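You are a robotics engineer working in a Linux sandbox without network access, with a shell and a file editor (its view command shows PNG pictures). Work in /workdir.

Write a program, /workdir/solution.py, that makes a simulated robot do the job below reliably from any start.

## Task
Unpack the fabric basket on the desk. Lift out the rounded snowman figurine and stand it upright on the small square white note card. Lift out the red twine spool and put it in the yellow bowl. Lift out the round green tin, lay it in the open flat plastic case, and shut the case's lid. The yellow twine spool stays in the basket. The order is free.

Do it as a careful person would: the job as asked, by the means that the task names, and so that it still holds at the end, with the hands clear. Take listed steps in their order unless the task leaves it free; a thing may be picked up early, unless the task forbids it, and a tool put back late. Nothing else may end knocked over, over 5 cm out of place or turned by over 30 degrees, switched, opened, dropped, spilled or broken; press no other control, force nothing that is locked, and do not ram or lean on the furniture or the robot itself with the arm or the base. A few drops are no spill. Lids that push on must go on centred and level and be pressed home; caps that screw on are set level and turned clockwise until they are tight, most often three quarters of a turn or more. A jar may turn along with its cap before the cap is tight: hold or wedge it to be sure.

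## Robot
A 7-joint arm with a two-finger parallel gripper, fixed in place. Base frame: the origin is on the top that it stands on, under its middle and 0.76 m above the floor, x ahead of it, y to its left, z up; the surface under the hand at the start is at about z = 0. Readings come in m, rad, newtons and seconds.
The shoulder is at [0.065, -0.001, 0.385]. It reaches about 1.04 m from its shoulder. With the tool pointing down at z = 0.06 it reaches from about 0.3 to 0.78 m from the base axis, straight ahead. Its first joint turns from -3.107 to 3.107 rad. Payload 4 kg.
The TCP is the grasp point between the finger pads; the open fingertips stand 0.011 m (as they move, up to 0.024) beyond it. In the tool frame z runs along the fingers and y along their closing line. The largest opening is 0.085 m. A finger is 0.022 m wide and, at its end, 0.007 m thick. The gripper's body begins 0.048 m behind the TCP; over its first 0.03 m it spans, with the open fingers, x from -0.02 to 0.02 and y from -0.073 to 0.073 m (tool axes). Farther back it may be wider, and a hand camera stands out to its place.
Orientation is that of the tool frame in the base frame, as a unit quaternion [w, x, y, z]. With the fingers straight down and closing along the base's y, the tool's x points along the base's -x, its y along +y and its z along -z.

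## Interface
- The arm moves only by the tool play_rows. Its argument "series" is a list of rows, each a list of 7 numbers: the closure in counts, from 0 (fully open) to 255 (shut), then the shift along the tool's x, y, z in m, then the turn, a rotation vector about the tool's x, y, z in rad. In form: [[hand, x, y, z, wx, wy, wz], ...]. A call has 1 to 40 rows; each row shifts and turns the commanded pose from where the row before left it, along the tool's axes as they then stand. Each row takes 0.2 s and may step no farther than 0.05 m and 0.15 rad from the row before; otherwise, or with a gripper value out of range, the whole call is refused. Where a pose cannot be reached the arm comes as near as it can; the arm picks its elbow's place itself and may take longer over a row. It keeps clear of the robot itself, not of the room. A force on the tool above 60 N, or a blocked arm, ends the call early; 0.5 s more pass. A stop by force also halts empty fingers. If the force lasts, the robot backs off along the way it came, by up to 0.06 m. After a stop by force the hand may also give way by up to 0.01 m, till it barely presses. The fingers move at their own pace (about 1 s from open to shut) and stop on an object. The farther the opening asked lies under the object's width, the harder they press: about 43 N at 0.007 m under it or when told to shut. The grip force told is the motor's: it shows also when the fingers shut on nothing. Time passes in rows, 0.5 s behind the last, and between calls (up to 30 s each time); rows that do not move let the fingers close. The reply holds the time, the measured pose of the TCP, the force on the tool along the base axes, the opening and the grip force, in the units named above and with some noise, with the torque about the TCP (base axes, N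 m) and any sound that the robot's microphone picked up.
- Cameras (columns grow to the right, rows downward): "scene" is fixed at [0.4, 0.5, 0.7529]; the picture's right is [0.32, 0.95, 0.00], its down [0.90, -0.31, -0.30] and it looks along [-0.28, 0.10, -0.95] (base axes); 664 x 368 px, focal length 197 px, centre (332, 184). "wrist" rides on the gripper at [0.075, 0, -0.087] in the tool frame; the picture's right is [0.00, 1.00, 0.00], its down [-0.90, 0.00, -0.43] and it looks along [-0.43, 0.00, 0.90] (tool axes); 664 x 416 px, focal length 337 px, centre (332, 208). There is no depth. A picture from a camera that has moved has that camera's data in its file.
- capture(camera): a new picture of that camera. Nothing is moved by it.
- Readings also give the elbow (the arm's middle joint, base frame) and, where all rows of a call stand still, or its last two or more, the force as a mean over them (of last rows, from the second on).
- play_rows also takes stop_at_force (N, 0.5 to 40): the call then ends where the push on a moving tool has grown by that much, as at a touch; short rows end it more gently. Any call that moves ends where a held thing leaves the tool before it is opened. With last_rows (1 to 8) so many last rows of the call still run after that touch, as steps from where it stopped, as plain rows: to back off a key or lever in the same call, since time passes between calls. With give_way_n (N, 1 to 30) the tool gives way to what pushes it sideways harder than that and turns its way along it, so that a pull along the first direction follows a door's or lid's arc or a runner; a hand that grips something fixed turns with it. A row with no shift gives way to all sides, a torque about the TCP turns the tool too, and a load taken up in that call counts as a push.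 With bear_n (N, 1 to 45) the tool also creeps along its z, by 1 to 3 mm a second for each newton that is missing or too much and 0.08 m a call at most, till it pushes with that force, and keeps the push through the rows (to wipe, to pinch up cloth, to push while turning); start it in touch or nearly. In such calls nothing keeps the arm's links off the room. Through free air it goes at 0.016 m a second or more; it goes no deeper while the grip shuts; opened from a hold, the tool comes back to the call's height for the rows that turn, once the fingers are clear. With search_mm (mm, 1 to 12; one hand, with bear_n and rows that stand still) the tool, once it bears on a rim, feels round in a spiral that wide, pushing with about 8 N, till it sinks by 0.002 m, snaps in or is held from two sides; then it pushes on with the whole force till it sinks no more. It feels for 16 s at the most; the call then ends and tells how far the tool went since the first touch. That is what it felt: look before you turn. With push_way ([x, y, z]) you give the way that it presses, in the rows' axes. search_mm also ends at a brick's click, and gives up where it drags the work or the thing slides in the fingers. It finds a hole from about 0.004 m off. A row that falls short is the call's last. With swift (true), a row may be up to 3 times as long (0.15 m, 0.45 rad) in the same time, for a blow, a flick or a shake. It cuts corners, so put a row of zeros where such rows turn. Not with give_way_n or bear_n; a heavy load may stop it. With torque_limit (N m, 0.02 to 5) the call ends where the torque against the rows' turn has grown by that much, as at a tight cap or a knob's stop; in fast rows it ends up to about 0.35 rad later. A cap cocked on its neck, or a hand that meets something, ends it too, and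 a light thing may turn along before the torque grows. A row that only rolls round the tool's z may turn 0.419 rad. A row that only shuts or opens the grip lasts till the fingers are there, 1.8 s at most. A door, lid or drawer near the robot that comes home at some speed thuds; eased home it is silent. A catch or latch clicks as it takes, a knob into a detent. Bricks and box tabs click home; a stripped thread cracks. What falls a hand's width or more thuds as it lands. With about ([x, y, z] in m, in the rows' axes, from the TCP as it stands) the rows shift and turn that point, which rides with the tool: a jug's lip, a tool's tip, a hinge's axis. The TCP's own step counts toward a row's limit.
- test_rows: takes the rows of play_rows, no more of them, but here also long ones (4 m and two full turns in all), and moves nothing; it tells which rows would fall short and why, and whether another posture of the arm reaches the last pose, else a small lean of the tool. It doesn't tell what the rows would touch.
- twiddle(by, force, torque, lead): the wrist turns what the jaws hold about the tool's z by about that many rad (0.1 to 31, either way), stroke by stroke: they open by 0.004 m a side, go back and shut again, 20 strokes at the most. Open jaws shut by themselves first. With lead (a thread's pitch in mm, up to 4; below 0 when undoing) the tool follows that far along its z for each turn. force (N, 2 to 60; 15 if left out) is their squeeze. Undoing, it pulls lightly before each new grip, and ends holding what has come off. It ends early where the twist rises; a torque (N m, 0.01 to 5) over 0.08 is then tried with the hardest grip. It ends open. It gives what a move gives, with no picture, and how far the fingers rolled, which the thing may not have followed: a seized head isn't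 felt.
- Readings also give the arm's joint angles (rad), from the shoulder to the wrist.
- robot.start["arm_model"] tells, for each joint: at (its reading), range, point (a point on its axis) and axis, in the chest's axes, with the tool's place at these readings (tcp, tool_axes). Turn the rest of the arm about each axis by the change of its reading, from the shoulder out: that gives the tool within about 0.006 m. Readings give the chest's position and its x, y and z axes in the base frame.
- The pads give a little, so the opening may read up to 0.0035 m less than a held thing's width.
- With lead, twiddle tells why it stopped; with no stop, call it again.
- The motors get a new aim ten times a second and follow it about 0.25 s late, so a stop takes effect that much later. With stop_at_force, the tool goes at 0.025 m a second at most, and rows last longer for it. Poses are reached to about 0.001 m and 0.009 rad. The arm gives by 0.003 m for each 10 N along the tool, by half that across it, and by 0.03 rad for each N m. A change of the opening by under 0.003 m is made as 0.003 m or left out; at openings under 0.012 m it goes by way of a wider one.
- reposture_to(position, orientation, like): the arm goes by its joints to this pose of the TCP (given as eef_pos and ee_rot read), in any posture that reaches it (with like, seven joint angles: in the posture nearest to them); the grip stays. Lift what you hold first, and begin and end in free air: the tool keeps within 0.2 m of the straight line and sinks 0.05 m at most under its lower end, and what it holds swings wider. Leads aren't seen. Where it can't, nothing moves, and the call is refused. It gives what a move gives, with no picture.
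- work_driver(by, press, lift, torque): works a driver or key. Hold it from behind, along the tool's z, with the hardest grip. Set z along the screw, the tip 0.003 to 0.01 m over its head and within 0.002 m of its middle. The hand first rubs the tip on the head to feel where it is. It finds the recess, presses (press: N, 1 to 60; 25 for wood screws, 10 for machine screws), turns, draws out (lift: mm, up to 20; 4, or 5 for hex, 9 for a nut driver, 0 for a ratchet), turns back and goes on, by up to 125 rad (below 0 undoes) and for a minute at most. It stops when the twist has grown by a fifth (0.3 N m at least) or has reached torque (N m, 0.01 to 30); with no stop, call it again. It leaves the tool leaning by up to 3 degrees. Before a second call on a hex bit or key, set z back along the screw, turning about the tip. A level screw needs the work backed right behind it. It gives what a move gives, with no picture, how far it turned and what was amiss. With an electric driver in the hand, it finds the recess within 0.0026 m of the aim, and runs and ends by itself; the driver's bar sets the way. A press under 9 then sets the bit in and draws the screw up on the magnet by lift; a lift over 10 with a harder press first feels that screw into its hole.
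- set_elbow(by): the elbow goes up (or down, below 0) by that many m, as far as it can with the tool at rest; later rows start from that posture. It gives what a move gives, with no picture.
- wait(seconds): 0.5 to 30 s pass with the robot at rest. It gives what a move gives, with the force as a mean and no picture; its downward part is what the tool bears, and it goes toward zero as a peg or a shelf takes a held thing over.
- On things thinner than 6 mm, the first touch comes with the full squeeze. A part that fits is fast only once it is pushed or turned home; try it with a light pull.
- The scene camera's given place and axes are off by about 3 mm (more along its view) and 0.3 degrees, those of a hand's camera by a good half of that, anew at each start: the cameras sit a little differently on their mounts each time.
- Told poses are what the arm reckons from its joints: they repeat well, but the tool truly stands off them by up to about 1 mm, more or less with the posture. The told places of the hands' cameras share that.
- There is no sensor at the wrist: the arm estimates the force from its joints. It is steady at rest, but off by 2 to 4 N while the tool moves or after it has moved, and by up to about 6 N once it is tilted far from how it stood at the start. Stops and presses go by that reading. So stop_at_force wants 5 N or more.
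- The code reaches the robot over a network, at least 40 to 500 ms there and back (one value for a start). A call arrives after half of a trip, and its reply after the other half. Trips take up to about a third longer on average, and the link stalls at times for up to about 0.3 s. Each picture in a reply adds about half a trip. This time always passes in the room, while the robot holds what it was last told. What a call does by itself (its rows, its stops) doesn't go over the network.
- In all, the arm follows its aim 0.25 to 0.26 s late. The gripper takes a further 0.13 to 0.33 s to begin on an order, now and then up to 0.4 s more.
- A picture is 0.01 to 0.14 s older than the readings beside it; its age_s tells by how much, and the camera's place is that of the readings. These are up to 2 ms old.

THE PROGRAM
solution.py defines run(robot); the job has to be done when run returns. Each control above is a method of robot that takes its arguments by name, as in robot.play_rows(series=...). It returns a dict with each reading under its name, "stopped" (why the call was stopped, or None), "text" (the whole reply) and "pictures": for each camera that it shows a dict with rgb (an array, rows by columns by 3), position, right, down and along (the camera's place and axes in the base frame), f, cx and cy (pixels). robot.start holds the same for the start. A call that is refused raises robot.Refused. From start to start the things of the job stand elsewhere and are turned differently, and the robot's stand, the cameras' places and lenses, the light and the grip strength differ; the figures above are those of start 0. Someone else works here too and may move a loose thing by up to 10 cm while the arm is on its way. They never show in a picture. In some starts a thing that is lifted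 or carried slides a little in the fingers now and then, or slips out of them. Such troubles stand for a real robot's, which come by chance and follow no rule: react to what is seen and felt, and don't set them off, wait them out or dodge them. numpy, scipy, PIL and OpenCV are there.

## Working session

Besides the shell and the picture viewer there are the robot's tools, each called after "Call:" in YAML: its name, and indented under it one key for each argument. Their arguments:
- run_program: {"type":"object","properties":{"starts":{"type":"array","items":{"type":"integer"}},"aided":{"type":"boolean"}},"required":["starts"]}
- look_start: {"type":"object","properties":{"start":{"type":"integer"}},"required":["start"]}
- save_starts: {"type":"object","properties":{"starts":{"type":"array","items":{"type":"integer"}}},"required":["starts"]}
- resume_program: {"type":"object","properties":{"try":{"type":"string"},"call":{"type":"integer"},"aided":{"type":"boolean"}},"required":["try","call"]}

Start 0 reads:
time_s: 0.0
eef_pos: [0.0788, 0.3678, 0.473]
ee_rot: [0.0, 0.0, 1.0, 0.0]
wrist_force: [0.0, 0.0, 0.0]
moment: [0.0, 0.0, 0.0]
grip_width: 0.0853
grip_force: 0.1
joint angles: [1.447, 0.133, -0.084, 1.501, 0.012, 1.51, 1.613]
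elbow: [0.0719, 0.054, 0.8021]
chest position: [0.0001, 0.0002, 0.3849]
chest axes: [[1.0, 0.0, 0.0], [0.0, 1.0, 0.0], [0.0, 0.0, 1.0]]
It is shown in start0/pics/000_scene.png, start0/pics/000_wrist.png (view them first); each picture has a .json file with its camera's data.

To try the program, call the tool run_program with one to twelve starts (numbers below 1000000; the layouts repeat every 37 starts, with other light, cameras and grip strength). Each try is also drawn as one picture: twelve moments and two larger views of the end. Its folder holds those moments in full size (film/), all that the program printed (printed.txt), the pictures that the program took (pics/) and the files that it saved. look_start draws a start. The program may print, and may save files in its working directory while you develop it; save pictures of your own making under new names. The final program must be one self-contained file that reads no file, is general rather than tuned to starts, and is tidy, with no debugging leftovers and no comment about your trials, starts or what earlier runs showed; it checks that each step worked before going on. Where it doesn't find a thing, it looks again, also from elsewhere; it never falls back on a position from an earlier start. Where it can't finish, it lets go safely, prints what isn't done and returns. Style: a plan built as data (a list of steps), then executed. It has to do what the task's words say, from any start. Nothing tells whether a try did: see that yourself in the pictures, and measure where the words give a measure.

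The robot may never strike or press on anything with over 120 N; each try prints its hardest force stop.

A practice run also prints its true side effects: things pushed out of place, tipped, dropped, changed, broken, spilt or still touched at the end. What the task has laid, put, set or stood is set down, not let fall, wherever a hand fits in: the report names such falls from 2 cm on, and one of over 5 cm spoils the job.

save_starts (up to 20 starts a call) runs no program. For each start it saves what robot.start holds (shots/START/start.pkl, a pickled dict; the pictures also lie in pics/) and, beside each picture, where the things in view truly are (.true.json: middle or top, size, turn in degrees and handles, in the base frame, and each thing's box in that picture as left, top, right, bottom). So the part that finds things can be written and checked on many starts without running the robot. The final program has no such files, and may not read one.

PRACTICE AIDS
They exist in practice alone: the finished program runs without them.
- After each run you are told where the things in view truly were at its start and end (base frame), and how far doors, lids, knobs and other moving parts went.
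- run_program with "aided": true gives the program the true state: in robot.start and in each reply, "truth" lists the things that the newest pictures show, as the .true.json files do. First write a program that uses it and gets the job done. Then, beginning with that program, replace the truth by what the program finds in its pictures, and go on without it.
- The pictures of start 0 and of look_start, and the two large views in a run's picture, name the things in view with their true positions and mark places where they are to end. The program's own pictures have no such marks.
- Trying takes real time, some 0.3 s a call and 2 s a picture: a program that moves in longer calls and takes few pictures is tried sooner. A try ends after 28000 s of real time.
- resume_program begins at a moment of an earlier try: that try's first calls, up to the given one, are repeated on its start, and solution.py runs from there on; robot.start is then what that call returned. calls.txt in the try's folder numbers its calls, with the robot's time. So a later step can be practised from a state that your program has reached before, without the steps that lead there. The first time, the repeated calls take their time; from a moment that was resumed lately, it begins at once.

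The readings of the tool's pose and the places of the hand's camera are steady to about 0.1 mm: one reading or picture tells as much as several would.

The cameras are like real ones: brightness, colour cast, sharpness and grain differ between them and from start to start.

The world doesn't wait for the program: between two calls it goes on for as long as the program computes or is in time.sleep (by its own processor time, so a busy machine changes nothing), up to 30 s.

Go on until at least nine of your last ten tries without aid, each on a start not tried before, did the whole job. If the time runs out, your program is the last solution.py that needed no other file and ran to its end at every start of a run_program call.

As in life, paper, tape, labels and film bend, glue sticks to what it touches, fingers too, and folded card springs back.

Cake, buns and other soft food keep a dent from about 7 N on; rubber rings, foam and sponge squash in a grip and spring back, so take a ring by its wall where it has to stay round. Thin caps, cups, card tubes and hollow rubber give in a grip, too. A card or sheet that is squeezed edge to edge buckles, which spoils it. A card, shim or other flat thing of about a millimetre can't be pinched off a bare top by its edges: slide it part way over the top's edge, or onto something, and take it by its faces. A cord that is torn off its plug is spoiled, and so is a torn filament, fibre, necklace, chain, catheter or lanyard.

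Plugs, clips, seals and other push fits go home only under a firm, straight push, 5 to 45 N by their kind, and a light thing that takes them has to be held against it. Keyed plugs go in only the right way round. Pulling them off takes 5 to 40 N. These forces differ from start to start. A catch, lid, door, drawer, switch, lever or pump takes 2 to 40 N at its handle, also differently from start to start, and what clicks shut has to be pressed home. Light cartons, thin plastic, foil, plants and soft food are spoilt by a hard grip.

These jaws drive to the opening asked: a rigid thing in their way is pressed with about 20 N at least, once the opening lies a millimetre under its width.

```bash
cd /workdir; ls -laR . | head -50; cat start0/pics/*.json; nproc; free -g; python3 -c "import cv2, scipy, numpy; print(cv2.__version__, scipy.__version__, numpy.__version__)"; pip list 2>/dev/null
```

```text
.:
total 16
drwxr-xr-x  4 agent agent 4096 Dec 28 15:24 .
drwxr-xr-x 22 root  root  4096 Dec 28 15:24 ..
drwxr-xr-x  2 agent agent 4096 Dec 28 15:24 pics
drwxr-xr-x  3 agent agent 4096 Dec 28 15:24 start0

./pics:
total 8
drwxr-xr-x 2 agent agent 4096 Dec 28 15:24 .
drwxr-xr-x 4 agent agent 4096 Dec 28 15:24 ..

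./start0:
total 12
drwxr-xr-x 3 agent agent 4096 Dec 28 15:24 .
drwxr-xr-x 4 agent agent 4096 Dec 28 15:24 ..
drwxr-xr-x 2 agent agent 4096 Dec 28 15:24 pics

./start0/pics:
total 836
drwxr-xr-x 2 agent agent   4096 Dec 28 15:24 .
drwxr-xr-x 3 agent agent   4096 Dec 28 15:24 ..
-rw-r--r-- 1 agent agent    191 Jan  1  1970 000_scene.json
-rw-r--r-- 1 agent agent 373276 Jan  1  1970 000_scene.png
-rw-r--r-- 1 agent agent    195 Jan  1  1970 000_wrist.json
-rw-r--r-- 1 agent agent 461648 Jan  1  1970 000_wrist.png
{"position": [0.4, 0.5, 0.7529], "right": [0.3215, 0.9469, 0.0], "down": [0.9031, -0.3066, -0.3008], "along": [-0.2848, 0.0967, -0.9537], "f": 197.3, "cx": 332.0, "cy": 184.0, "age_s": 0.052}{"position": [0.0035, 0.3676, 0.5611], "right": [0.0001, 1.0, 0.0003], "down": [0.9026, -0.0002, 0.4304], "along": [0.4304, 0.0002, -0.9026], "f": 337.3, "cx": 332.0, "cy": 208.0, "age_s": 0.036}2
               total        used        free      shared  buff/cache   available
Mem:               3           0           3           0           0           3
Swap:              0           0           0
4.12.0 1.16.1 2.3.5
```

View /workdir/start0/pics/000_scene.png

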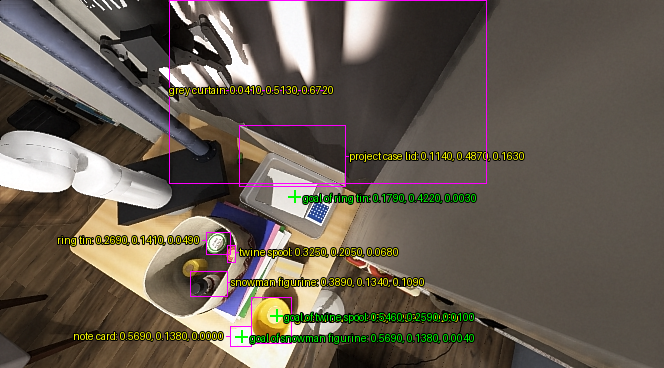

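View /workdir/start0/pics/000_wrist.png

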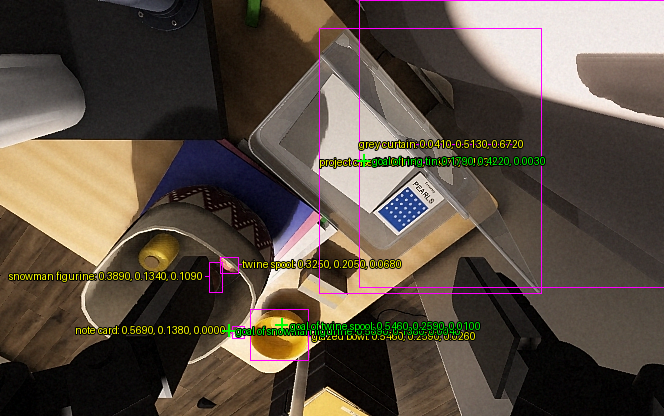

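Call:
save_starts:
  starts: [0,1,2,3,4,5,6,7,8,9,10,11,12,13,14,15,16,17,18,19]

```text
shots/0: start.pkl, pics/000_scene.true.json, pics/000_wrist.true.json
shots/1: start.pkl, pics/000_scene.true.json, pics/000_wrist.true.json
shots/2: start.pkl, pics/000_scene.true.json, pics/000_wrist.true.json
shots/3: start.pkl, pics/000_scene.true.json, pics/000_wrist.true.json
shots/4: start.pkl, pics/000_scene.true.json, pics/000_wrist.true.json
shots/5: start.pkl, pics/000_scene.true.json, pics/000_wrist.true.json
shots/6: start.pkl, pics/000_scene.true.json, pics/000_wrist.true.json
shots/7: start.pkl, pics/000_scene.true.json, pics/000_wrist.true.json
shots/8: start.pkl, pics/000_scene.true.json, pics/000_wrist.true.json
shots/9: start.pkl, pics/000_scene.true.json, pics/000_wrist.true.json
shots/10: start.pkl, pics/000_scene.true.json, pics/000_wrist.true.json
shots/11: start.pkl, pics/000_scene.true.json, pics/000_wrist.true.json
shots/12: start.pkl, pics/000_scene.true.json, pics/000_wrist.true.json
shots/13: start.pkl, pics/000_scene.true.json, pics/000_wrist.true.json
shots/14: start.pkl, pics/000_scene.true.json, pics/000_wrist.true.json
shots/15: start.pkl, pics/000_scene.true.json, pics/000_wrist.true.json
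shots/16: start.pkl, pics/000_scene.true.json, pics/000_wrist.true.json
shots/17: start.pkl, pics/000_scene.true.json, pics/000_wrist.true.json
shots/18: start.pkl, pics/000_scene.true.json, pics/000_wrist.true.json
shots/19: start.pkl, pics/000_scene.true.json, pics/000_wrist.true.json
```

Call:
look_start:
  start: 1

```text
time_s: 0.0
eef_pos: [0.4414, -0.0606, 0.466]
ee_rot: [0.0, 0.0, 1.0, 0.0]
wrist_force: [0.0, 0.0, 0.0]
moment: [0.0, 0.0, 0.0]
grip_width: 0.0851
grip_force: 0.1
joint angles: [0.532, 0.211, 0.885, 1.494, -0.164, 1.511, -2.791]
elbow: [0.1442, 0.0408, 0.7949]
chest position: [-0.0, -0.0, 0.3848]
chest axes: [[1.0, 0.0, 0.0], [0.0, 1.0, 0.0], [0.0, 0.0, 1.0]]
pictures: runs/002_start1/pics/000_scene.png, runs/002_start1/pics/000_wrist.png
```

Call:
save_starts:
  starts: [20,21,22,23,24,25,26,27,28,29,30,31,32,33,34,35,36]

```text
shots/20: start.pkl, pics/000_scene.true.json, pics/000_wrist.true.json
shots/21: start.pkl, pics/000_scene.true.json, pics/000_wrist.true.json
shots/22: start.pkl, pics/000_scene.true.json, pics/000_wrist.true.json
shots/23: start.pkl, pics/000_scene.true.json, pics/000_wrist.true.json
shots/24: start.pkl, pics/000_scene.true.json, pics/000_wrist.true.json
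shots/25: start.pkl, pics/000_scene.true.json, pics/000_wrist.true.json
shots/26: start.pkl, pics/000_scene.true.json, pics/000_wrist.true.json
shots/27: start.pkl, pics/000_scene.true.json, pics/000_wrist.true.json
shots/28: start.pkl, pics/000_scene.true.json, pics/000_wrist.true.json
shots/29: start.pkl, pics/000_scene.true.json, pics/000_wrist.true.json
shots/30: start.pkl, pics/000_scene.true.json, pics/000_wrist.true.json
shots/31: start.pkl, pics/000_scene.true.json, pics/000_wrist.true.json
shots/32: start.pkl, pics/000_scene.true.json, pics/000_wrist.true.json
shots/33: start.pkl, pics/000_scene.true.json, pics/000_wrist.true.json
shots/34: start.pkl, pics/000_scene.true.json, pics/000_wrist.true.json
shots/35: start.pkl, pics/000_scene.true.json, pics/000_wrist.true.json
shots/36: start.pkl, pics/000_scene.true.json, pics/000_wrist.true.json
```

```bash
cd /workdir; ls -R shots/0; cat shots/0/pics/*.true.json; python3 -c "
import pickle
d=pickle.load(open('shots/0/start.pkl','rb'))
for k,v in d.items():
    if k=='pictures':
        for c,p in v.items(): print(c,{a:(b if a!='rgb' else b.shape) for a,b in p.items()})
    else: print(k,v)
"
```

```text
shots/0:
pics
start.pkl

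shots/0/pics:
000_scene.json
000_scene.png
000_scene.true.json
000_wrist.json
000_wrist.png
000_wrist.true.json
{"time_s": 0.0, "things": [{"name": "snowman figurine", "centre": [0.389, 0.134, 0.109], "size": [0.06, 0.06, 0.144], "yaw": 135.0, "tilt": 0, "foot_top_z": [0.037, 0.181], "box": [190, 271, 227, 296]}, {"name": "note card", "centre": [0.569, 0.138, 0.0], "size": [0.045, 0.065, 0.001], "yaw": 170.0, "tilt": 0, "foot_top_z": [0.0, 0.001], "box": [230, 326, 251, 346]}, {"name": "twine spool", "centre": [0.325, 0.205, 0.068], "size": [0.048, 0.048, 0.062], "yaw": 135.0, "tilt": 0, "foot_top_z": [0.037, 0.099], "box": [227, 245, 235, 262]}, {"name": "glazed bowl", "centre": [0.546, 0.259, 0.026], "size": [0.12, 0.117, 0.051], "yaw": -44.0, "tilt": 0, "foot_top_z": [0.0, 0.051], "box": [251, 297, 291, 343]}, {"name": "ring tin", "centre": [0.269, 0.141, 0.049], "size": [0.069, 0.066, 0.024], "yaw": 135.0, "tilt": 0, "foot_top_z": [0.037, 0.061], "box": [206, 232, 230, 254]}, {"name": "project case", "top": [0.179, 0.422, 0.003], "size": [0.3, 0.19], "yaw": 45.0}, {"name": "project case lid", "centre": [0.114, 0.487, 0.163], "handles": [[0.128, 0.473, 0.276]], "moves": "turns", "axis": [-0.71, -0.71, 0.0], "pivot": [0.1, 0.501, 0.052], "now": 80.0, "shut_open": [0.0, 88.0], "box": [239, 125, 345, 186]}, {"name": "grey curtain", "centre": [0.041, 0.513, 0.672], "corners": [[-0.183, 0.315, 0.041], [-0.177, 0.312, 0.214], [0.237, 0.723, 0.037], [0.235, 0.725, 0.124]], "top_z": 1.305, "own_corners": [[-0.183, 0.315, 0.041], [0.237, 0.723, 0.037], [0.192, 0.699, 1.305], [-0.144, 0.363, 1.305]], "lies_open": 0.03, "box": [169, 0, 486, 183]}]}{"time_s": 0.0, "things": [{"name": "snowman figurine", "centre": [0.389, 0.134, 0.109], "size": [0.06, 0.06, 0.144], "yaw": 135.0, "tilt":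 0, "foot_top_z": [0.037, 0.181], "box": [209, 262, 222, 292]}, {"name": "note card", "centre": [0.569, 0.138, 0.0], "size": [0.045, 0.065, 0.001], "yaw": 170.0, "tilt": 0, "foot_top_z": [0.0, 0.001], "box": [232, 326, 244, 338]}, {"name": "twine spool", "centre": [0.325, 0.205, 0.068], "size": [0.048, 0.048, 0.062], "yaw": 135.0, "tilt": 0, "foot_top_z": [0.037, 0.099], "box": [220, 257, 238, 273]}, {"name": "glazed bowl", "centre": [0.546, 0.259, 0.026], "size": [0.12, 0.117, 0.051], "yaw": -44.0, "tilt": 0, "foot_top_z": [0.0, 0.051], "box": [250, 309, 308, 360]}, {"name": "ring tin", "centre": [0.269, 0.141, 0.049], "size": [0.069, 0.066, 0.024], "yaw": 135.0, "tilt": 0, "foot_top_z": [0.037, 0.061]}, {"name": "project case", "top": [0.179, 0.422, 0.003], "size": [0.3, 0.19], "yaw": 45.0}, {"name": "project case lid", "centre": [0.114, 0.487, 0.163], "handles": [[0.128, 0.473, 0.276]], "moves": "turns", "axis": [-0.71, -0.71, 0.0], "pivot": [0.1, 0.501, 0.052], "now": 80.0, "shut_open": [0.0, 88.0], "box": [319, 28, 541, 293]}, {"name": "grey curtain", "centre": [0.041, 0.513, 0.672], "corners": [[-0.183, 0.315, 0.041], [-0.177, 0.312, 0.214], [0.237, 0.723, 0.037], [0.235, 0.725, 0.124]], "top_z": 1.305, "own_corners": [[-0.183, 0.315, 0.041], [0.237, 0.723, 0.037], [0.192, 0.699, 1.305], [-0.144, 0.363, 1.305]], "lies_open": 0.03, "box": [359, 0, 664, 287]}]}stopped None
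text time_s: 0.0
eef_pos: [0.0788, 0.3678, 0.473]
ee_rot: [0.0, 0.0, 1.0, 0.0]
wrist_force: [0.0, 0.0, 0.0]
moment: [0.0, 0.0, 0.0]
grip_width: 0.0853
grip_force: 0.1
joint angles: [1.447, 0.133, -0.084, 1.501, 0.012, 1.51, 1.613]
elbow: [0.0719, 0.054, 0.8021]
chest position: [0.0001, 0.0002, 0.3849]
chest axes: [[1.0, 0.0, 0.0], [0.0, 1.0, 0.0], [0.0, 0.0, 1.0]]
time_s 0.0
eef_pos [0.0788, 0.3678, 0.473]
ee_rot [0.0, 0.0, 1.0, 0.0]
wrist_force [0.0, 0.0, 0.0]
moment [0.0, 0.0, 0.0]
grip_width 0.0853
grip_force 0.1
joint angles [1.447, 0.133, -0.084, 1.501, 0.012, 1.51, 1.613]
elbow [0.0719, 0.054, 0.8021]
chest position [0.0001, 0.0002, 0.3849]
chest axes [[1.0, 0.0, 0.0], [0.0, 1.0, 0.0], [0.0, 0.0, 1.0]]
scene {'position': array([0.4   , 0.5   , 0.7529]), 'right': array([0.3215, 0.9469, 0.    ]), 'down': array([ 0.9031, -0.3066, -0.3008]), 'along': array([-0.2848,  0.0967, -0.9537]), 'f': 197.3, 'cx': 332.0, 'cy': 184.0, 'age_s': 0.052, 'rgb': (368, 664, 3)}
wrist {'position': array([0.0035, 0.3676, 0.5611]), 'right': array([1.e-04, 1.e+00, 3.e-04]), 'down': array([ 9.026e-01, -2.000e-04,  4.304e-01]), 'along': array([ 4.304e-01,  2.000e-04, -9.026e-01]), 'f': 337.3, 'cx': 332.0, 'cy': 208.0, 'age_s': 0.036, 'rgb': (416, 664, 3)}
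arm_model {'at': [1.44618, 0.13334, -0.08325, 1.50011, 0.01152, 1.50919, 1.61268], 'range': [[-3.05433, 3.05433], [-2.19911, 2.19911], [-3.05433, 3.05433], [0.03491, 2.53073], [-3.05433, 3.05433], [-2.04204, 2.04204], [-3.05433, 3.05433]], 'point': [[0.06, 0.0, -0.1283], [0.0653, -0.0007, 0.0], [0.0751, 0.0263, 0.2085], [0.0722, 0.0543, 0.4171], [0.0745, 0.2624, 0.4042], [0.0787, 0.3681, 0.3977], [0.0786, 0.368, 0.2302]], 'axis': [[0.0, 0.0, 1.0], [-0.9922, 0.1243, 0.0], [-0.0165, -0.1319, -0.9911], [-0.9991, 0.0421, 0.0111], [-0.0413, -0.9972, 0.0621], [-0.9991, 0.0414, -0.0004], [-0.0004, 0.0006, 1.0]], 'slides': [False, False, False, False, False, False, False], 'tcp': [0.0786, 0.3679, 0.0882], 'tool_axes': [[-1.0, -0.0005, -0.0004], [-0.0005, 1.0, -0.0006], [0.0004, -0.0006, -1.0]]}
```

View /workdir/runs/002_start1/pics/000_scene.png

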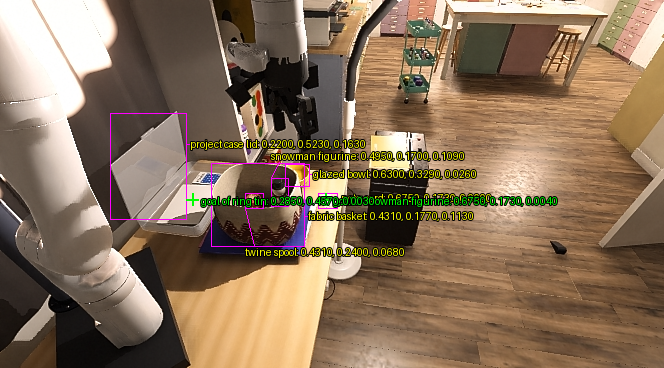

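View /workdir/runs/002_start1/pics/000_wrist.png

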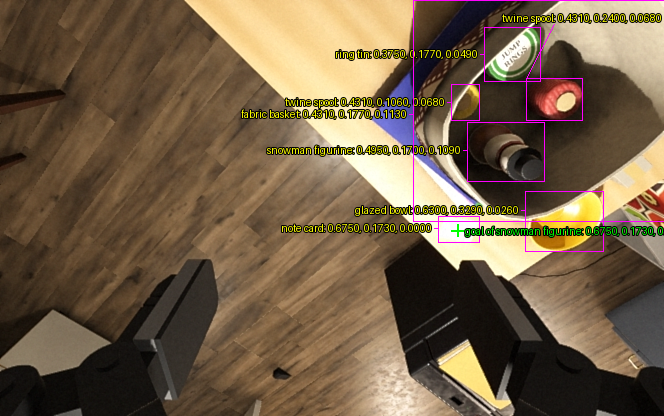

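```bash
cd /workdir; mkdir -p tools view; cat > tools/tab.py <<'E'
import pickle, json, numpy as np
for s in range(37):
    d=pickle.load(open(f'shots/{s}/start.pkl','rb'))
    th={}
    for c in ('scene','wrist'):
        for t in json.load(open(f'shots/{s}/pics/000_{c}.true.json'))['things']:
            k=(t['name'],tuple(t.get('centre',t.get('top',[]))))
            th[k]=t
    p=d['pictures']
    print('==',s,'eef',d['eef_pos'],d['ee_rot'],'q',d['joint angles'],'j1',d['arm_model']['point'][0],'chest',d['chest position'])
    print('   scene',p['scene']['position'],p['scene']['along'],p['scene']['f'],p['scene']['rgb'].shape,'wrist f',p['wrist']['f'],p['wrist']['rgb'].shape, np.round(p['wrist']['position']-d['eef_pos'],4),p['wrist']['along'])
    for k in sorted(th):
        t=th[k]
        if 'curtain' in k[0]: continue
        print('   ',{a:b for a,b in t.items() if a not in('box','moves','shut_open')}.values())
E
python3 tools/tab.py | sed 's/dict_values//' | head -220
```

```text
== 0 eef [0.0788, 0.3678, 0.473] [0.0, 0.0, 1.0, 0.0] q [1.447, 0.133, -0.084, 1.501, 0.012, 1.51, 1.613] j1 [0.06, 0.0, -0.1283] chest [0.0001, 0.0002, 0.3849]
   scene [0.4    0.5    0.7529] [-0.2848  0.0967 -0.9537] 197.3 (368, 664, 3) wrist f 337.3 (416, 664, 3) [-0.0753 -0.0002  0.0881] [ 4.304e-01  2.000e-04 -9.026e-01]
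    (['glazed bowl', [0.546, 0.259, 0.026], [0.12, 0.117, 0.051], -44.0, 0, [0.0, 0.051]])
    (['note card', [0.569, 0.138, 0.0], [0.045, 0.065, 0.001], 170.0, 0, [0.0, 0.001]])
    (['project case', [0.179, 0.422, 0.003], [0.3, 0.19], 45.0])
    (['project case lid', [0.114, 0.487, 0.163], [[0.128, 0.473, 0.276]], [-0.71, -0.71, 0.0], [0.1, 0.501, 0.052], 80.0])
    (['ring tin', [0.269, 0.141, 0.049], [0.069, 0.066, 0.024], 135.0, 0, [0.037, 0.061]])
    (['snowman figurine', [0.389, 0.134, 0.109], [0.06, 0.06, 0.144], 135.0, 0, [0.037, 0.181]])
    (['twine spool', [0.325, 0.205, 0.068], [0.048, 0.048, 0.062], 135.0, 0, [0.037, 0.099]])
== 1 eef [0.4414, -0.0606, 0.466] [0.0, 0.0, 1.0, 0.0] q [0.532, 0.211, 0.885, 1.494, -0.164, 1.511, -2.791] j1 [0.06, 0.0, -0.1283] chest [-0.0, -0.0, 0.3848]
   scene [ 0.22   -0.5     0.7529] [ 0.4511  0.624  -0.6381] 303.5 (368, 664, 3) wrist f 337.3 (416, 664, 3) [-0.0754  0.0001  0.0881] [ 4.302e-01  3.000e-04 -9.028e-01]
    (['fabric basket', [0.431, 0.177, 0.113], [0.249, 0.211, 0.165], 135.0, 0, [0.031, 0.196]])
    (['glazed bowl', [0.63, 0.329, 0.026], [0.12, 0.117, 0.051], -44.0, 0, [0.0, 0.051]])
    (['note card', [0.675, 0.173, 0.0], [0.045, 0.065, 0.001], 170.0, 0, [0.0, 0.001]])
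    (['project case', [0.285, 0.457, 0.003], [0.3, 0.19], 45.0])
    (['project case lid', [0.22, 0.523, 0.163], [[0.234, 0.508, 0.276]], [-0.71, -0.71, 0.0], [0.206, 0.536, 0.052], 80.0])
    (['ring tin', [0.375, 0.177, 0.049], [0.069, 0.066, 0.024], 135.0, 0, [0.037, 0.061]])
    (['snowman figurine', [0.495, 0.17, 0.109], [0.06, 0.06, 0.144], 135.0, 0, [0.037, 0.181]])
    (['twine spool', [0.431, 0.106, 0.068], [0.048, 0.048, 0.062], 135.0, 0, [0.037, 0.099]])
    (['twine spool', [0.431, 0.24, 0.068], [0.048, 0.048, 0.062], 135.0, 0, [0.037, 0.099]])
== 2 eef [0.276, 0.3676, 0.4389] [-0.001, 0.0, 1.0, 0.0] q [1.009, 0.278, -0.037, 1.424, 0.009, 1.44, 2.096] j1 [0.06, 0.0, -0.1283] chest [0.0, -0.0001, 0.3847]
   scene [0.4    0.5    0.7529] [-0.1698 -0.5779 -0.7982] 197.3 (368, 664, 3) wrist f 337.3 (416, 664, 3) [-0.0746  0.      0.0884] [ 4.278e-01 -1.000e-04 -9.039e-01]
    (['fabric basket', [0.396, 0.212, 0.113], [0.249, 0.211, 0.165], 135.0, 0, [0.031, 0.196]])
    (['glazed bowl', [0.596, 0.357, 0.026], [0.12, 0.117, 0.051], 48.0, 0, [0.0, 0.051]])
    (['note card', [0.64, 0.209, 0.0], [0.045, 0.065, 0.001], 170.0, 0, [0.0, 0.001]])
    (['paper pad', [0.228, 0.472, 0.01], [0.2, 0.14, 0.012], 51.0, 0, [0.004, 0.016]])
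    (['pocket folder', [0.382, 0.219, 0.028], [0.235, 0.31, 0.006], 52.0, 0, [0.025, 0.031]])
    (['project case', [0.25, 0.493, 0.003], [0.3, 0.19], 45.0])
    (['project case', [0.25, 0.493, 0.025], [0.33, 0.22, 0.05], 45.0, 0, [0.0, 0.05]])
    (['project case lid', [0.184, 0.558, 0.163], [[0.199, 0.543, 0.276]], [-0.71, -0.71, 0.0], [0.171, 0.571, 0.052], 80.0])
    (['ring tin', [0.339, 0.212, 0.049], [0.069, 0.066, 0.024], 135.0, 0, [0.037, 0.061]])
    (['snowman figurine', [0.46, 0.205, 0.109], [0.06, 0.06, 0.144], 135.0, 0, [0.037, 0.181]])
    (['twine spool', [0.396, 0.276, 0.068], [0.048, 0.048, 0.062], 135.0, 0, [0.037, 0.099]])
== 3 eef [0.409, 0.1351, 0.516] [0.0, -0.001, 1.0, 0.0] q [-0.251, 0.216, -0.805, 1.33, 0.157, 1.658, 2.615] j1 [0.06, 0.0, -0.1283] chest [0.0, 0.0001, 0.3848]
   scene [0.22  0.5   0.753] [ 0.4452 -0.3363 -0.8299] 200.4 (368, 664, 3) wrist f 337.3 (416, 664, 3) [-0.0757  0.0002  0.0879] [ 4.312e-01  5.000e-04 -9.022e-01]
    (['fabric basket', [0.431, 0.177, 0.113], [0.249, 0.211, 0.165], 135.0, 0, [0.031, 0.196]])
    (['glazed bowl', [0.627, 0.327, 0.026], [0.12, 0.117, 0.051], -132.0, 0, [0.0, 0.051]])
    (['note card', [0.675, 0.173, 0.0], [0.045, 0.065, 0.001], 170.0, 0, [0.0, 0.001]])
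    (['project case', [0.285, 0.457, 0.003], [0.3, 0.19], 45.0])
    (['project case lid', [0.22, 0.523, 0.163], [[0.234, 0.508, 0.276]], [-0.71, -0.71, 0.0], [0.206, 0.536, 0.052], 80.0])
    (['ring tin', [0.375, 0.177, 0.049], [0.069, 0.066, 0.024], 135.0, 0, [0.037, 0.061]])
    (['snowman figurine', [0.495, 0.17, 0.109], [0.06, 0.06, 0.144], 135.0, 0, [0.037, 0.181]])
    (['twine spool', [0.431, 0.106, 0.068], [0.048, 0.048, 0.062], 135.0, 0, [0.037, 0.099]])
    (['twine spool', [0.431, 0.24, 0.068], [0.048, 0.048, 0.062], 135.0, 0, [0.037, 0.099]])
== 4 eef [0.3343, 0.2688, 0.4367] [0.0, 0.0, 1.0, 0.0] q [0.675, 0.182, -0.117, 1.559, 0.023, 1.403, 2.346] j1 [0.06, 0.0, -0.1283] chest [-0.0001, -0.0, 0.3848]
   scene [0.22   0.5    0.7529] [ 0.1545 -0.3657 -0.9178] 197.3 (368, 664, 3) wrist f 337.3 (416, 664, 3) [-0.0755  0.0001  0.0884] [ 0.4314 -0.0017 -0.9022]
    (['fabric basket', [0.325, 0.283, 0.113], [0.249, 0.211, 0.165], 135.0, 0, [0.031, 0.196]])
    (['glazed bowl', [0.532, 0.413, 0.026], [0.12, 0.117, 0.051], 139.0, 0, [0.0, 0.051]])
    (['note card', [0.569, 0.279, 0.0], [0.045, 0.065, 0.001], 170.0, 0, [0.0, 0.001]])
    (['pocket folder', [0.311, 0.29, 0.028], [0.235, 0.31, 0.006], 52.0, 0, [0.025, 0.031]])
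    (['pocket folder', [0.315, 0.301, 0.022], [0.235, 0.31, 0.005], 48.0, 0, [0.02, 0.025]])
    (['pocket folder', [0.329, 0.315, 0.01], [0.235, 0.31, 0.005], 50.0, 0, [0.008, 0.013]])
    (['pocket folder', [0.332, 0.304, 0.016], [0.235, 0.31, 0.007], 44.0, 0, [0.013, 0.02]])
    (['pocket folder', [0.332, 0.325, 0.004], [0.235, 0.31, 0.008], 42.0, 0, [0.0, 0.008]])
    (['project case', [0.179, 0.564, 0.003], [0.3, 0.19], 45.0])
    (['project case lid', [0.114, 0.629, 0.163], [[0.128, 0.614, 0.276]], [-0.71, -0.71, 0.0], [0.1, 0.642, 0.052], 80.0])
    (['ring tin', [0.269, 0.283, 0.049], [0.069, 0.066, 0.024], 135.0, 0, [0.037, 0.061]])
    (['snowman figurine', [0.389, 0.276, 0.109], [0.06, 0.06, 0.144], 135.0, 0, [0.037, 0.181]])
    (['twine spool', [0.325, 0.212, 0.068], [0.048, 0.048, 0.062], 135.0, 0, [0.037, 0.099]])
    (['twine spool', [0.325, 0.346, 0.068], [0.048, 0.048, 0.062], 135.0, 0, [0.037, 0.099]])
== 5 eef [0.0519, 0.3726, 0.4815] [0.0, -0.001, 1.0, 0.0] q [1.314, 0.155, -0.332, 1.456, 0.051, 1.539, 1.499] j1 [0.06, 0.0, -0.1283] chest [-0.0001, -0.0002, 0.3848]
   scene [0.4    0.5    0.7529] [-0.1712 -0.2638 -0.9493] 197.3 (368, 664, 3) wrist f 337.3 (416, 664, 3) [-0.0751  0.0005  0.0884] [ 0.4303  0.0018 -0.9027]
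    (['glazed bowl', [0.556, 0.391, 0.026], [0.12, 0.117, 0.051], 48.0, 0, [0.0, 0.051]])
    (['note card', [0.605, 0.244, 0.0], [0.045, 0.065, 0.001], 170.0, 0, [0.0, 0.001]])
    (['project case', [0.214, 0.528, 0.003], [0.3, 0.19], 45.0])
    (['project case lid', [0.149, 0.593, 0.163], [[0.164, 0.579, 0.276]], [-0.71, -0.71, 0.0], [0.136, 0.607, 0.052], 80.0])
    (['ring tin', [0.304, 0.247, 0.049], [0.069, 0.066, 0.024], 135.0, 0, [0.037, 0.061]])
    (['snowman figurine', [0.424, 0.24, 0.109], [0.06, 0.06, 0.144], 135.0, 0, [0.037, 0.181]])
    (['twine spool', [0.361, 0.311, 0.068], [0.048, 0.048, 0.062], 135.0, 0, [0.037, 0.099]])
== 6 eef [0.4546, 0.0707, 0.4463] [0.001, -0.001, 1.0, 0.002] q [-0.586, 0.401, -1.131, 1.463, 0.361, 1.501, 2.608] j1 [0.06, 0.0, -0.1283] chest [0.0002, -0.0003, 0.3849]
   scene [0.22   0.5    0.7534] [ 0.3091 -0.4273 -0.8496] 197.3 (368, 664, 3) wrist f 337.3 (416, 664, 3) [-0.0748 -0.0005  0.0879] [ 0.4318  0.0022 -0.902 ]
    (['fabric basket', [0.361, 0.247, 0.113], [0.249, 0.211, 0.165], 135.0, 0, [0.031, 0.196]])
    (['glazed bowl', [0.573, 0.389, 0.026], [0.12, 0.117, 0.051], 135.0, 0, [0.0, 0.051]])
    (['note card', [0.605, 0.244, 0.0], [0.045, 0.065, 0.001], 170.0, 0, [0.0, 0.001]])
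    (['project case', [0.221, 0.554, 0.003], [0.3, 0.19], -134.0])
    (['project case lid', [0.287, 0.491, 0.163], [[0.272, 0.505, 0.276]], [0.69, 0.72, 0.0], [0.301, 0.478, 0.052], 80.0])
    (['ring tin', [0.304, 0.247, 0.049], [0.069, 0.066, 0.024], 135.0, 0, [0.037, 0.061]])
    (['snowman figurine', [0.424, 0.24, 0.109], [0.06, 0.06, 0.144], 135.0, 0, [0.037, 0.181]])
    (['twine spool', [0.361, 0.177, 0.068], [0.048, 0.048, 0.062], 135.0, 0, [0.037, 0.099]])
    (['twine spool', [0.361, 0.311, 0.068], [0.048, 0.048, 0.062], 135.0, 0, [0.037, 0.099]])
== 7 eef [0.4598, -0.0035, 0.4076] [0.001, -0.001, 1.0, -0.002] q [-0.859, 0.586, -1.417, 1.566, 0.585, 1.491, 2.562] j1 [0.06, 0.0, -0.1283] chest [0.0, 0.0, 0.3848]
   scene [0.22  0.5   0.753] [ 0.2969 -0.4202 -0.8574] 213.3 (368, 664, 3) wrist f 337.3 (416, 664, 3) [-0.0747 -0.0001  0.088 ] [ 0.4316 -0.0021 -0.902 ]
    (['fabric basket', [0.431, 0.177, 0.113], [0.249, 0.211, 0.165], 135.0, 0, [0.031, 0.196]])
    (['glazed bowl', [0.651, 0.29, 0.026], [0.12, 0.117, 0.051], 134.0, 0, [0.0, 0.051]])
    (['note card', [0.675, 0.173, 0.0], [0.045, 0.065, 0.001], 170.0, 0, [0.0, 0.001]])
    (['pocket folder', [0.417, 0.184, 0.028], [0.235, 0.31, 0.006], 52.0, 0, [0.025, 0.031]])
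    (['pocket folder', [0.421, 0.194, 0.022], [0.235, 0.31, 0.005], 48.0, 0, [0.02, 0.025]])
    (['pocket folder', [0.438, 0.198, 0.016], [0.235, 0.31, 0.007], 44.0, 0, [0.013, 0.02]])
    (['project case', [0.285, 0.457, 0.003], [0.3, 0.19], 45.0])
    (['project case lid', [0.22, 0.523, 0.163], [[0.234, 0.508, 0.276]], [-0.71, -0.71, 0.0], [0.206, 0.536, 0.052], 80.0])
    (['ring tin', [0.375, 0.177, 0.049], [0.069, 0.066, 0.024], 135.0, 0, [0.037, 0.061]])
    (['snowman figurine', [0.495, 0.17, 0.109], [0.06, 0.06, 0.144], 135.0, 0, [0.037, 0.181]])
    (['twine spool', [0.431, 0.106, 0.068], [0.048, 0.048, 0.062], 135.0, 0, [0.037, 0.099]])
    (['twine spool', [0.431, 0.24, 0.068], [0.048, 0.048, 0.062], 135.0, 0, [0.037, 0.099]])
== 8 eef [0.4886, 0.2375, 0.4094] [0.001, -0.001, 1.0, 0.001] q [0.169, 0.501, -0.572, 1.267, 0.265, 1.447, 2.426] j1 [0.06, 0.0, -0.1283] chest [-0.0, 0.0002, 0.3849]
   scene [0.22   0.5    0.7535] [ 0.4891  0.0425 -0.8712] 250.4 (368, 664, 3) wrist f 337.3 (416, 664, 3) [-0.0752  0.0002  0.0883] [ 4.321e-01  3.000e-04 -9.019e-01]
    (['fabric basket', [0.431, 0.177, 0.113], [0.249, 0.211, 0.165], 135.0, 0, [0.031, 0.196]])
    (['floor lamp neck', [0.901, 0.282, 0.45], [[0.925, 0.242, 0.56]], [0.0, 0.0, 1.0], [0.88, 0.315, 0.27], -0.0])
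    (['glazed bowl', [0.643, 0.318, 0.026], [0.12, 0.117, 0.051], 135.0, 0, [0.0, 0.051]])
    (['note card', [0.675, 0.173, 0.0], [0.045, 0.065, 0.001], 170.0, 0, [0.0, 0.001]])
    (['pocket folder', [0.417, 0.184, 0.028], [0.235, 0.31, 0.006], 52.0, 0, [0.025, 0.031]])
    (['pocket folder', [0.421, 0.194, 0.022], [0.235, 0.31, 0.005], 48.0, 0, [0.02, 0.025]])
    (['pocket folder', [0.435, 0.209, 0.01], [0.235, 0.31, 0.005], 50.0, 0, [0.008, 0.013]])
    (['pocket folder', [0.438, 0.198, 0.016], [0.235, 0.31, 0.007], 44.0, 0, [0.013, 0.02]])
    (['pocket folder', [0.438, 0.219, 0.004], [0.235, 0.31, 0.008], 42.0, 0, [0.0, 0.008]])
    (['project case', [0.328, 0.527, 0.003], [0.3, 0.19], -136.0])
    (['project case lid', [0.393, 0.462, 0.163], [[0.378, 0.476, 0.276]], [0.71, 0.7, 0.0], [0.406, 0.448, 0.052], 80.0])
    (['ring tin', [0.375, 0.177, 0.049], [0.069, 0.066, 0.024], 135.0, 0, [0.037, 0.061]])
    (['snowman figurine', [0.495, 0.17, 0.109], [0.06, 0.06, 0.144], 135.0, 0, [0.037, 0.181]])
    (['tab box', [0.527, 0.385, 0.028], [0.085, 0.045, 0.055], 55.0, 0, [0.0, 0.055]])
    (['twine spool', [0.431, 0.106, 0.068], [0.048, 0.048, 0.062], 135.0, 0, [0.037, 0.099]])
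    (['twine spool', [0.431, 0.24, 0.068], [0.048, 0.048, 0.062], 135.0, 0, [0.037, 0.099]])
== 9 eef [0.3368, 0.3437, 0.4055] [0.0, 0.0, 1.0, 0.0] q [0.817, 0.33, -0.103, 1.463, 0.035, 1.351, 2.22] j1 [0.06, 0.0, -0.1283] chest [0.0002, 0.0001, 0.3848]
   scene [0.4    0.5    0.7529] [ 0.3101 -0.2805 -0.9084] 197.3 (368, 664, 3) wrist f 337.3 (416, 664, 3) [-0.0749 -0.0001  0.0884] [ 0.43    0.0016 -0.9028]
    (['fabric basket', [0.396, 0.212, 0.113], [0.249, 0.211, 0.165], 135.0, 0, [0.031, 0.196]])
    (['glazed bowl', [0.62, 0.337, 0.026], [0.12, 0.117, 0.051], 50.0, 0, [0.0, 0.051]])
    (['note card', [0.64, 0.209, 0.0], [0.045, 0.065, 0.001], 170.0, 0, [0.0, 0.001]])
    (['pocket folder', [0.382, 0.219, 0.028], [0.235, 0.31, 0.006], 52.0, 0, [0.025, 0.031]])
    (['pocket folder', [0.385, 0.23, 0.022], [0.235, 0.31, 0.005], 48.0, 0, [0.02, 0.025]])
    (['pocket folder', [0.4, 0.244, 0.01], [0.235, 0.31, 0.005], 50.0, 0, [0.008, 0.013]])
    (['pocket folder', [0.403, 0.233, 0.016], [0.235, 0.31, 0.007], 44.0, 0, [0.013, 0.02]])
    (['pocket folder', [0.403, 0.255, 0.004], [0.235, 0.31, 0.008], 42.0, 0, [0.0, 0.008]])
    (['project case', [0.25, 0.493, 0.003], [0.3, 0.19], 45.0])
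    (['project case lid', [0.184, 0.558, 0.163], [[0.199, 0.543, 0.276]], [-0.71, -0.71, 0.0], [0.171, 0.571, 0.052], 80.0])
    (['ring tin', [0.339, 0.212, 0.049], [0.069, 0.066, 0.024], 135.0, 0, [0.037, 0.061]])
    (['snowman figurine', [0.46, 0.205, 0.109], [0.06, 0.06, 0.144], 135.0, 0, [0.037, 0.181]])
    (['tab box', [0.491, 0.421, 0.028], [0.085, 0.045, 0.055], 55.0, 0, [0.0, 0.055]])
    (['twine spool', [0.396, 0.141, 0.068], [0.048, 0.048, 0.062], 135.0, 0, [0.037, 0.099]])
    (['twine spool', [0.396, 0.276, 0.068], [0.048, 0.048, 0.062], 135.0, 0, [0.037, 0.099]])
== 10 eef [0.5139, 0.1749, 0.4355] [0.0, 0.0, 1.0, 0.0] q [-0.056, 0.525, -0.759, 1.203, 0.353, 1.545, 2.499] j1 [0.06, 0.0, -0.1283] chest [-0.0001, -0.0001, 0.3846]
   scene [0.4   0.5   0.753] [ 0.1565 -0.6199 -0.7689] 197.3 (368, 664, 3) wrist f 337.3 (416, 664, 3) [-0.0747 -0.0002  0.0883] [ 0.4299  0.0013 -0.9029]
    (['fabric basket', [0.431, 0.177, 0.113], [0.249, 0.211, 0.165], 135.0, 0, [0.031, 0.196]])
    (['floor lamp neck', [0.901, 0.282, 0.45], [[0.925, 0.242, 0.56]], [0.0, 0.0, 1.0], [0.88, 0.315, 0.27], -0.0])
    (['glazed bowl', [0.653, 0.308, 0.026], [0.12, 0.117, 0.051], 48.0, 0, [0.0, 0.051]])
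    (['note card', [0.675, 0.173, 0.0], [0.045, 0.065, 0.001], 170.0, 0, [0.0, 0.001]])
    (['pocket folder', [0.417, 0.184, 0.028], [0.235, 0.31, 0.006], 52.0, 0, [0.025, 0.031]])
    (['pocket folder', [0.421, 0.194, 0.022], [0.235, 0.31, 0.005], 48.0, 0, [0.02, 0.025]])
    (['pocket folder', [0.435, 0.209, 0.01], [0.235, 0.31, 0.005], 50.0, 0, [0.008, 0.013]])
    (['pocket folder', [0.438, 0.198, 0.016], [0.235, 0.31, 0.007], 44.0, 0, [0.013, 0.02]])
    (['pocket folder', [0.438, 0.219, 0.004], [0.235, 0.31, 0.008], 42.0, 0, [0.0, 0.008]])
    (['project case', [0.285, 0.457, 0.003], [0.3, 0.19], 45.0])
    (['project case lid', [0.22, 0.523, 0.163], [[0.234, 0.508, 0.276]], [-0.71, -0.71, 0.0], [0.206, 0.536, 0.052], 80.0])
    (['ring tin', [0.375, 0.177, 0.049], [0.069, 0.066, 0.024], 135.0, 0, [0.037, 0.061]])
    (['snowman figurine', [0.495, 0.17, 0.109], [0.06, 0.06, 0.144], 135.0, 0, [0.037, 0.181]])
    (['twine spool', [0.431, 0.106, 0.068], [0.048, 0.048, 0.062], 135.0, 0, [0.037, 0.099]])
    (['twine spool', [0.431, 0.24, 0.068], [0.048, 0.048, 0.062], 135.0, 0, [0.037, 0.099]])
== 11 eef [0.1295, 0.3534, 0.4812] [0.0, 0.0, 1.0, 0.001] q [1.361, 0.11, -0.012, 1.501, 0.002, 1.531, 1.766] j1 [0.06, 0.0, -0.1283] chest [-0.0, -0.0003, 0.3848]
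   scene [0.22   0.5    0.7529] [-0.0045  0.0569 -0.9984] 197.3 (368, 664, 3) wrist f 337.3 (416, 664, 3) [-0.0748  0.0003  0.0883] [ 4.304e-01  5.000e-04 -9.027e-01]
    (['fabric basket', [0.29, 0.247, 0.113], [0.249, 0.211, 0.165], 135.0, 0, [0.031, 0.196]])
    (['glazed bowl', [0.474, 0.395, 0.026], [0.12, 0.117, 0.051], 139.0, 0, [0.0, 0.051]])
    (['note card', [0.534, 0.244, 0.0], [0.045, 0.065, 0.001], 170.0, 0, [0.0, 0.001]])
    (['project case', [0.144, 0.528, 0.003], [0.3, 0.19], 45.0])
    (['project case lid', [0.078, 0.593, 0.163], [[0.093, 0.579, 0.276]], [-0.71, -0.71, 0.0], [0.065, 0.607, 0.052], 80.0])
    (['ring tin', [0.233, 0.247, 0.049], [0.069, 0.066, 0.024], 135.0, 0, [0.037, 0.061]])
    (['snowman figurine', [0.354, 0.24, 0.109], [0.06, 0.06, 0.144], 135.0, 0, [0.037, 0.181]])
    (['twine spool', [0.29, 0.311, 0.068], [0.048, 0.048, 0.062], 135.0, 0, [0.037, 0.099]])
== 12 eef [0.4542, 0.0736, 0.4416] [0.001, 0.001, 1.0, 0.001] q [-0.539, 0.372, -1.04, 1.477, 0.319, 1.475, 2.639] j1 [0.06, 0.0, -0.1283] chest [0.0001, 0.0001, 0.3847]
   scene [0.4    0.5    0.7529] [-0.1687 -0.5225 -0.8358] 197.3 (368, 664, 3) wrist f 337.3 (416, 664, 3) [-0.0756 -0.0003  0.0882] [ 4.314e-01  7.000e-04 -9.022e-01]
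    (['fabric basket', [0.29, 0.177, 0.113], [0.249, 0.211, 0.165], 135.0, 0, [0.031, 0.196]])
    (['floor lamp neck', [0.759, 0.282, 0.45], [[0.783, 0.242, 0.56]], [0.0, 0.0, 1.0], [0.739, 0.315, 0.27], -0.0])
    (['glazed bowl', [0.502, 0.318, 0.026], [0.12, 0.117, 0.051], 135.0, 0, [0.0, 0.051]])
    (['note card', [0.534, 0.173, 0.0], [0.045, 0.065, 0.001], 170.0, 0, [0.0, 0.001]])
    (['project case', [0.144, 0.457, 0.003], [0.3, 0.19], 45.0])
    (['project case lid', [0.078, 0.523, 0.163], [[0.093, 0.508, 0.276]], [-0.71, -0.71, 0.0], [0.065, 0.536, 0.052], 80.0])
    (['ring tin', [0.233, 0.177, 0.049], [0.069, 0.066, 0.024], 135.0, 0, [0.037, 0.061]])
    (['snowman figurine', [0.354, 0.17, 0.109], [0.06, 0.06, 0.144], 135.0, 0, [0.037, 0.181]])
    (['twine spool', [0.29, 0.106, 0.068], [0.048, 0.048, 0.062], 135.0, 0, [0.037, 0.099]])
    (['twine spool', [0.29, 0.24, 0.068], [0.048, 0.048, 0.062], 135.0, 0, [0.037, 0.099]])
== 13 eef [0.4222, 0.2313, 0.4123] [0.001, 0.0, 1.0, 0.0] q [-0.073, 0.459, -0.993, 1.463, 0.384, 1.426, 2.215] j1 [0.06, 0.0, -0.1283] chest [-0.0003, 0.0, 0.3848]
   scene [0.4    0.5    0.7529] [-0.293  -0.3463 -0.8912] 248.9 (368, 664, 3) wrist f 337.3 (416, 664, 3) [-0.075  -0.0005  0.0883] [ 4.307e-01  3.000e-04 -9.025e-01]
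    (['fabric basket', [0.361, 0.177, 0.113], [0.249, 0.211, 0.165], 135.0, 0, [0.031, 0.196]])
    (['glazed bowl', [0.573, 0.318, 0.026], [0.12, 0.117, 0.051], 135.0, 0, [0.0, 0.051]])
    (['note card', [0.605, 0.173, 0.0], [0.045, 0.065, 0.001], 170.0, 0, [0.0, 0.001]])
    (['pocket folder', [0.347, 0.184, 0.028], [0.235, 0.31, 0.006], 52.0, 0, [0.025, 0.031]])
    (['pocket folder', [0.35, 0.194, 0.022], [0.235, 0.31, 0.005], 48.0, 0, [0.02, 0.025]])
    (['pocket folder', [0.364, 0.209, 0.01], [0.235, 0.31, 0.005], 50.0, 0, [0.008, 0.013]])
    (['pocket folder', [0.368, 0.198, 0.016], [0.235, 0.31, 0.007], 44.0, 0, [0.013, 0.02]])
    (['pocket folder', [0.368, 0.219, 0.004], [0.235, 0.31, 0.008], 42.0, 0, [0.0, 0.008]])
    (['project case', [0.214, 0.457, 0.003], [0.3, 0.19], 45.0])
    (['project case lid', [0.149, 0.523, 0.163], [[0.164, 0.508, 0.276]], [-0.71, -0.71, 0.0], [0.136, 0.536, 0.052], 80.0])
    (['ring tin', [0.304, 0.177, 0.049], [0.069, 0.066, 0.024], 135.0, 0, [0.037, 0.061]])
    (['snowman figurine', [0.424, 0.17, 0.109], [0.06, 0.06, 0.144], 135.0, 0, [0.037, 0.181]])
    (['tab box', [0.456, 0.385, 0.028], [0.085, 0.045, 0.055], 55.0, 0, [0.0, 0.055]])
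    (['twine spool', [0.361, 0.106, 0.068], [0.048, 0.048, 0.062], 135.0, 0, [0.037, 0.099]])
    (['twine spool', [0.361, 0.24, 0.068], [0.048, 0.048, 0.062], 135.0, 0, [0.037, 0.099]])
== 14 eef [0.0391, 0.3743, 0.4875] [0.0, -0.001, 1.0, 0.0] q [1.26, 0.171, -0.445, 1.426, 0.073, 1.56, 1.442] j1 [0.06, 0.0, -0.1283] chest [0.0001, -0.0001, 0.3846]
   scene [0.22   0.5    0.7529] [ 0.0116  0.0261 -0.9996] 197.3 (368, 664, 3) wrist f 337.3 (416, 664, 3) [-0.075  -0.0004  0.0884] [ 0.4317 -0.0015 -0.9021]
    (['glazed bowl', [0.486, 0.451, 0.026], [0.12, 0.117, 0.051], 135.0, 0, [0.0, 0.051]])
    (['note card', [0.534, 0.315, 0.0], [0.045, 0.065, 0.001], 170.0, 0, [0.0, 0.001]])
    (['project case', [0.144, 0.599, 0.003], [0.3, 0.19], 45.0])
    (['project case lid', [0.078, 0.664, 0.163], [[0.093, 0.65, 0.276]], [-0.71, -0.71, 0.0], [0.065, 0.677, 0.052], 80.0])
    (['ring tin', [0.233, 0.318, 0.049], [0.069, 0.066, 0.024], 135.0, 0, [0.037, 0.061]])
    (['snowman figurine', [0.354, 0.311, 0.109], [0.06, 0.06, 0.144], 135.0, 0, [0.037, 0.181]])
    (['twine spool', [0.29, 0.382, 0.068], [0.048, 0.048, 0.062], 135.0, 0, [0.037, 0.099]])
== 15 eef [0.5037, 0.2035, 0.4478] [0.0, 0.0, 1.0, 0.0] q [0.061, 0.504, -0.665, 1.161, 0.302, 1.573, 2.48] j1 [0.06, 0.0, -0.1283] chest [0.0001, 0.0001, 0.3849]
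   scene [ 0.4    -0.5     0.7529] [-0.443   0.5648 -0.6962] 242.2 (368, 664, 3) wrist f 337.3 (416, 664, 3) [-0.0751  0.0008  0.0884] [ 4.303e-01 -9.000e-04 -9.027e-01]
    (['fabric basket', [0.396, 0.141, 0.113], [0.249, 0.211, 0.165], 135.0, 0, [0.031, 0.196]])
    (['glazed bowl', [0.608, 0.283, 0.026], [0.12, 0.117, 0.051], 135.0, 0, [0.0, 0.051]])
    (['note card', [0.64, 0.138, 0.0], [0.045, 0.065, 0.001], 170.0, 0, [0.0, 0.001]])
    (['pocket folder', [0.382, 0.149, 0.028], [0.235, 0.31, 0.006], 52.0, 0, [0.025, 0.031]])
    (['pocket folder', [0.385, 0.159, 0.022], [0.235, 0.31, 0.005], 48.0, 0, [0.02, 0.025]])
    (['pocket folder', [0.403, 0.163, 0.016], [0.235, 0.31, 0.007], 44.0, 0, [0.013, 0.02]])
    (['project case lid', [0.184, 0.487, 0.163], [[0.199, 0.473, 0.276]], [-0.71, -0.71, 0.0], [0.171, 0.501, 0.052], 80.0])
    (['snowman figurine', [0.46, 0.134, 0.109], [0.06, 0.06, 0.144], 135.0, 0, [0.037, 0.181]])
    (['tab box', [0.491, 0.35, 0.028], [0.085, 0.045, 0.055], 55.0, 0, [0.0, 0.055]])
    (['twine spool', [0.396, 0.071, 0.068], [0.048, 0.048, 0.062], 135.0, 0, [0.037, 0.099]])
    (['twine spool', [0.396, 0.205, 0.068], [0.048, 0.048, 0.062], 135.0, 0, [0.037, 0.099]])
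== 16 eef [0.0908, 0.4505, 0.421] [0.0, 0.001, 1.0, -0.001] q [1.546, 0.342, 0.068, 1.389, -0.023, 1.412, 1.662] j1 [0.06, 0.0, -0.1283] chest [-0.0, -0.0001, 0.3849]
   scene [0.4   0.5   0.753] [-3.481e-01 -2.000e-04 -9.374e-01] 231.1 (368, 664, 3) wrist f 337.3 (416, 664, 3) [-0.0753  0.0006  0.0881] [ 0.4316 -0.0012 -0.9021]
    (['glazed bowl', [0.518, 0.361, 0.026], [0.12, 0.117, 0.051], -44.0, 0, [0.0, 0.051]])
    (['note card', [0.569, 0.209, 0.0], [0.045, 0.065, 0.001], 170.0, 0, [0.0, 0.001]])
    (['paper pad', [0.158, 0.472, 0.01], [0.2, 0.14, 0.012], 51.0, 0, [0.004, 0.016]])
    (['project case', [0.179, 0.493, 0.003], [0.3, 0.19], 45.0])
    (['project case', [0.179, 0.493, 0.025], [0.33, 0.22, 0.05], 45.0, 0, [0.0, 0.05]])
    (['project case lid', [0.114, 0.558, 0.163], [[0.128, 0.543, 0.276]], [-0.71, -0.71, 0.0], [0.1, 0.571, 0.052], 80.0])
    (['ring tin', [0.269, 0.212, 0.049], [0.069, 0.066, 0.024], 135.0, 0, [0.037, 0.061]])
    (['snowman figurine', [0.389, 0.205, 0.109], [0.06, 0.06, 0.144], 135.0, 0, [0.037, 0.181]])
    (['twine spool', [0.325, 0.276, 0.068], [0.048, 0.048, 0.062], 135.0, 0, [0.037, 0.099]])
== 17 eef [0.1592, 0.3416, 0.4674] [0.0, 0.003, 1.0, 0.0] q [1.272, 0.101, -0.014, 1.553, 0.002, 1.487, 1.848] j1 [0.06, 0.0, -0.1283] chest [0.0002, -0.0, 0.3847]
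   scene [0.4    0.5    0.7529] [-0.198  -0.4572 -0.867 ] 217.2 (368, 664, 3) wrist f 337.3 (416, 664, 3) [-0.0747  0.0003  0.0883] [ 0.4312 -0.0039 -0.9023]Traceback (most recent call last):
  File "/workdir/tools/tab.py", line 15, in <module>
    print('   ',{a:b for a,b in t.items() if a not in('box','moves','shut_open')}.values())
    ~~~~~^^^^^^^^^^^^^^^^^^^^^^^^^^^^^^^^^^^^^^^^^^^^^^^^^^^^^^^^^^^^^^^^^^^^^^^^^^^^^^^^^^
BrokenPipeError: [Errno 32] Broken pipe
```

```bash
cd /workdir; cat > tools/mont.py <<'E'
import pickle, numpy as np, cv2
for c in ('scene','wrist'):
  for part in range(4):
    ims=[]
    for s in range(part*12,min(37,part*12+12)):
        d=pickle.load(open(f'shots/{s}/start.pkl','rb'))
        im=d['pictures'][c]['rgb'][:,:,::-1].copy()
        im=cv2.resize(im,(664,400))
        cv2.putText(im,str(s),(5,25),0,0.9,(0,255,0),2)
        ims.append(im)
    while len(ims)%3: ims.append(np.zeros_like(ims[0]))
    cv2.imwrite(f'view/m_{c}_{part}.jpg',np.vstack([np.hstack(ims[i:i+3]) for i in range(0,len(ims),3)]))
E
python3 tools/mont.py
```

```text
(no output)
```

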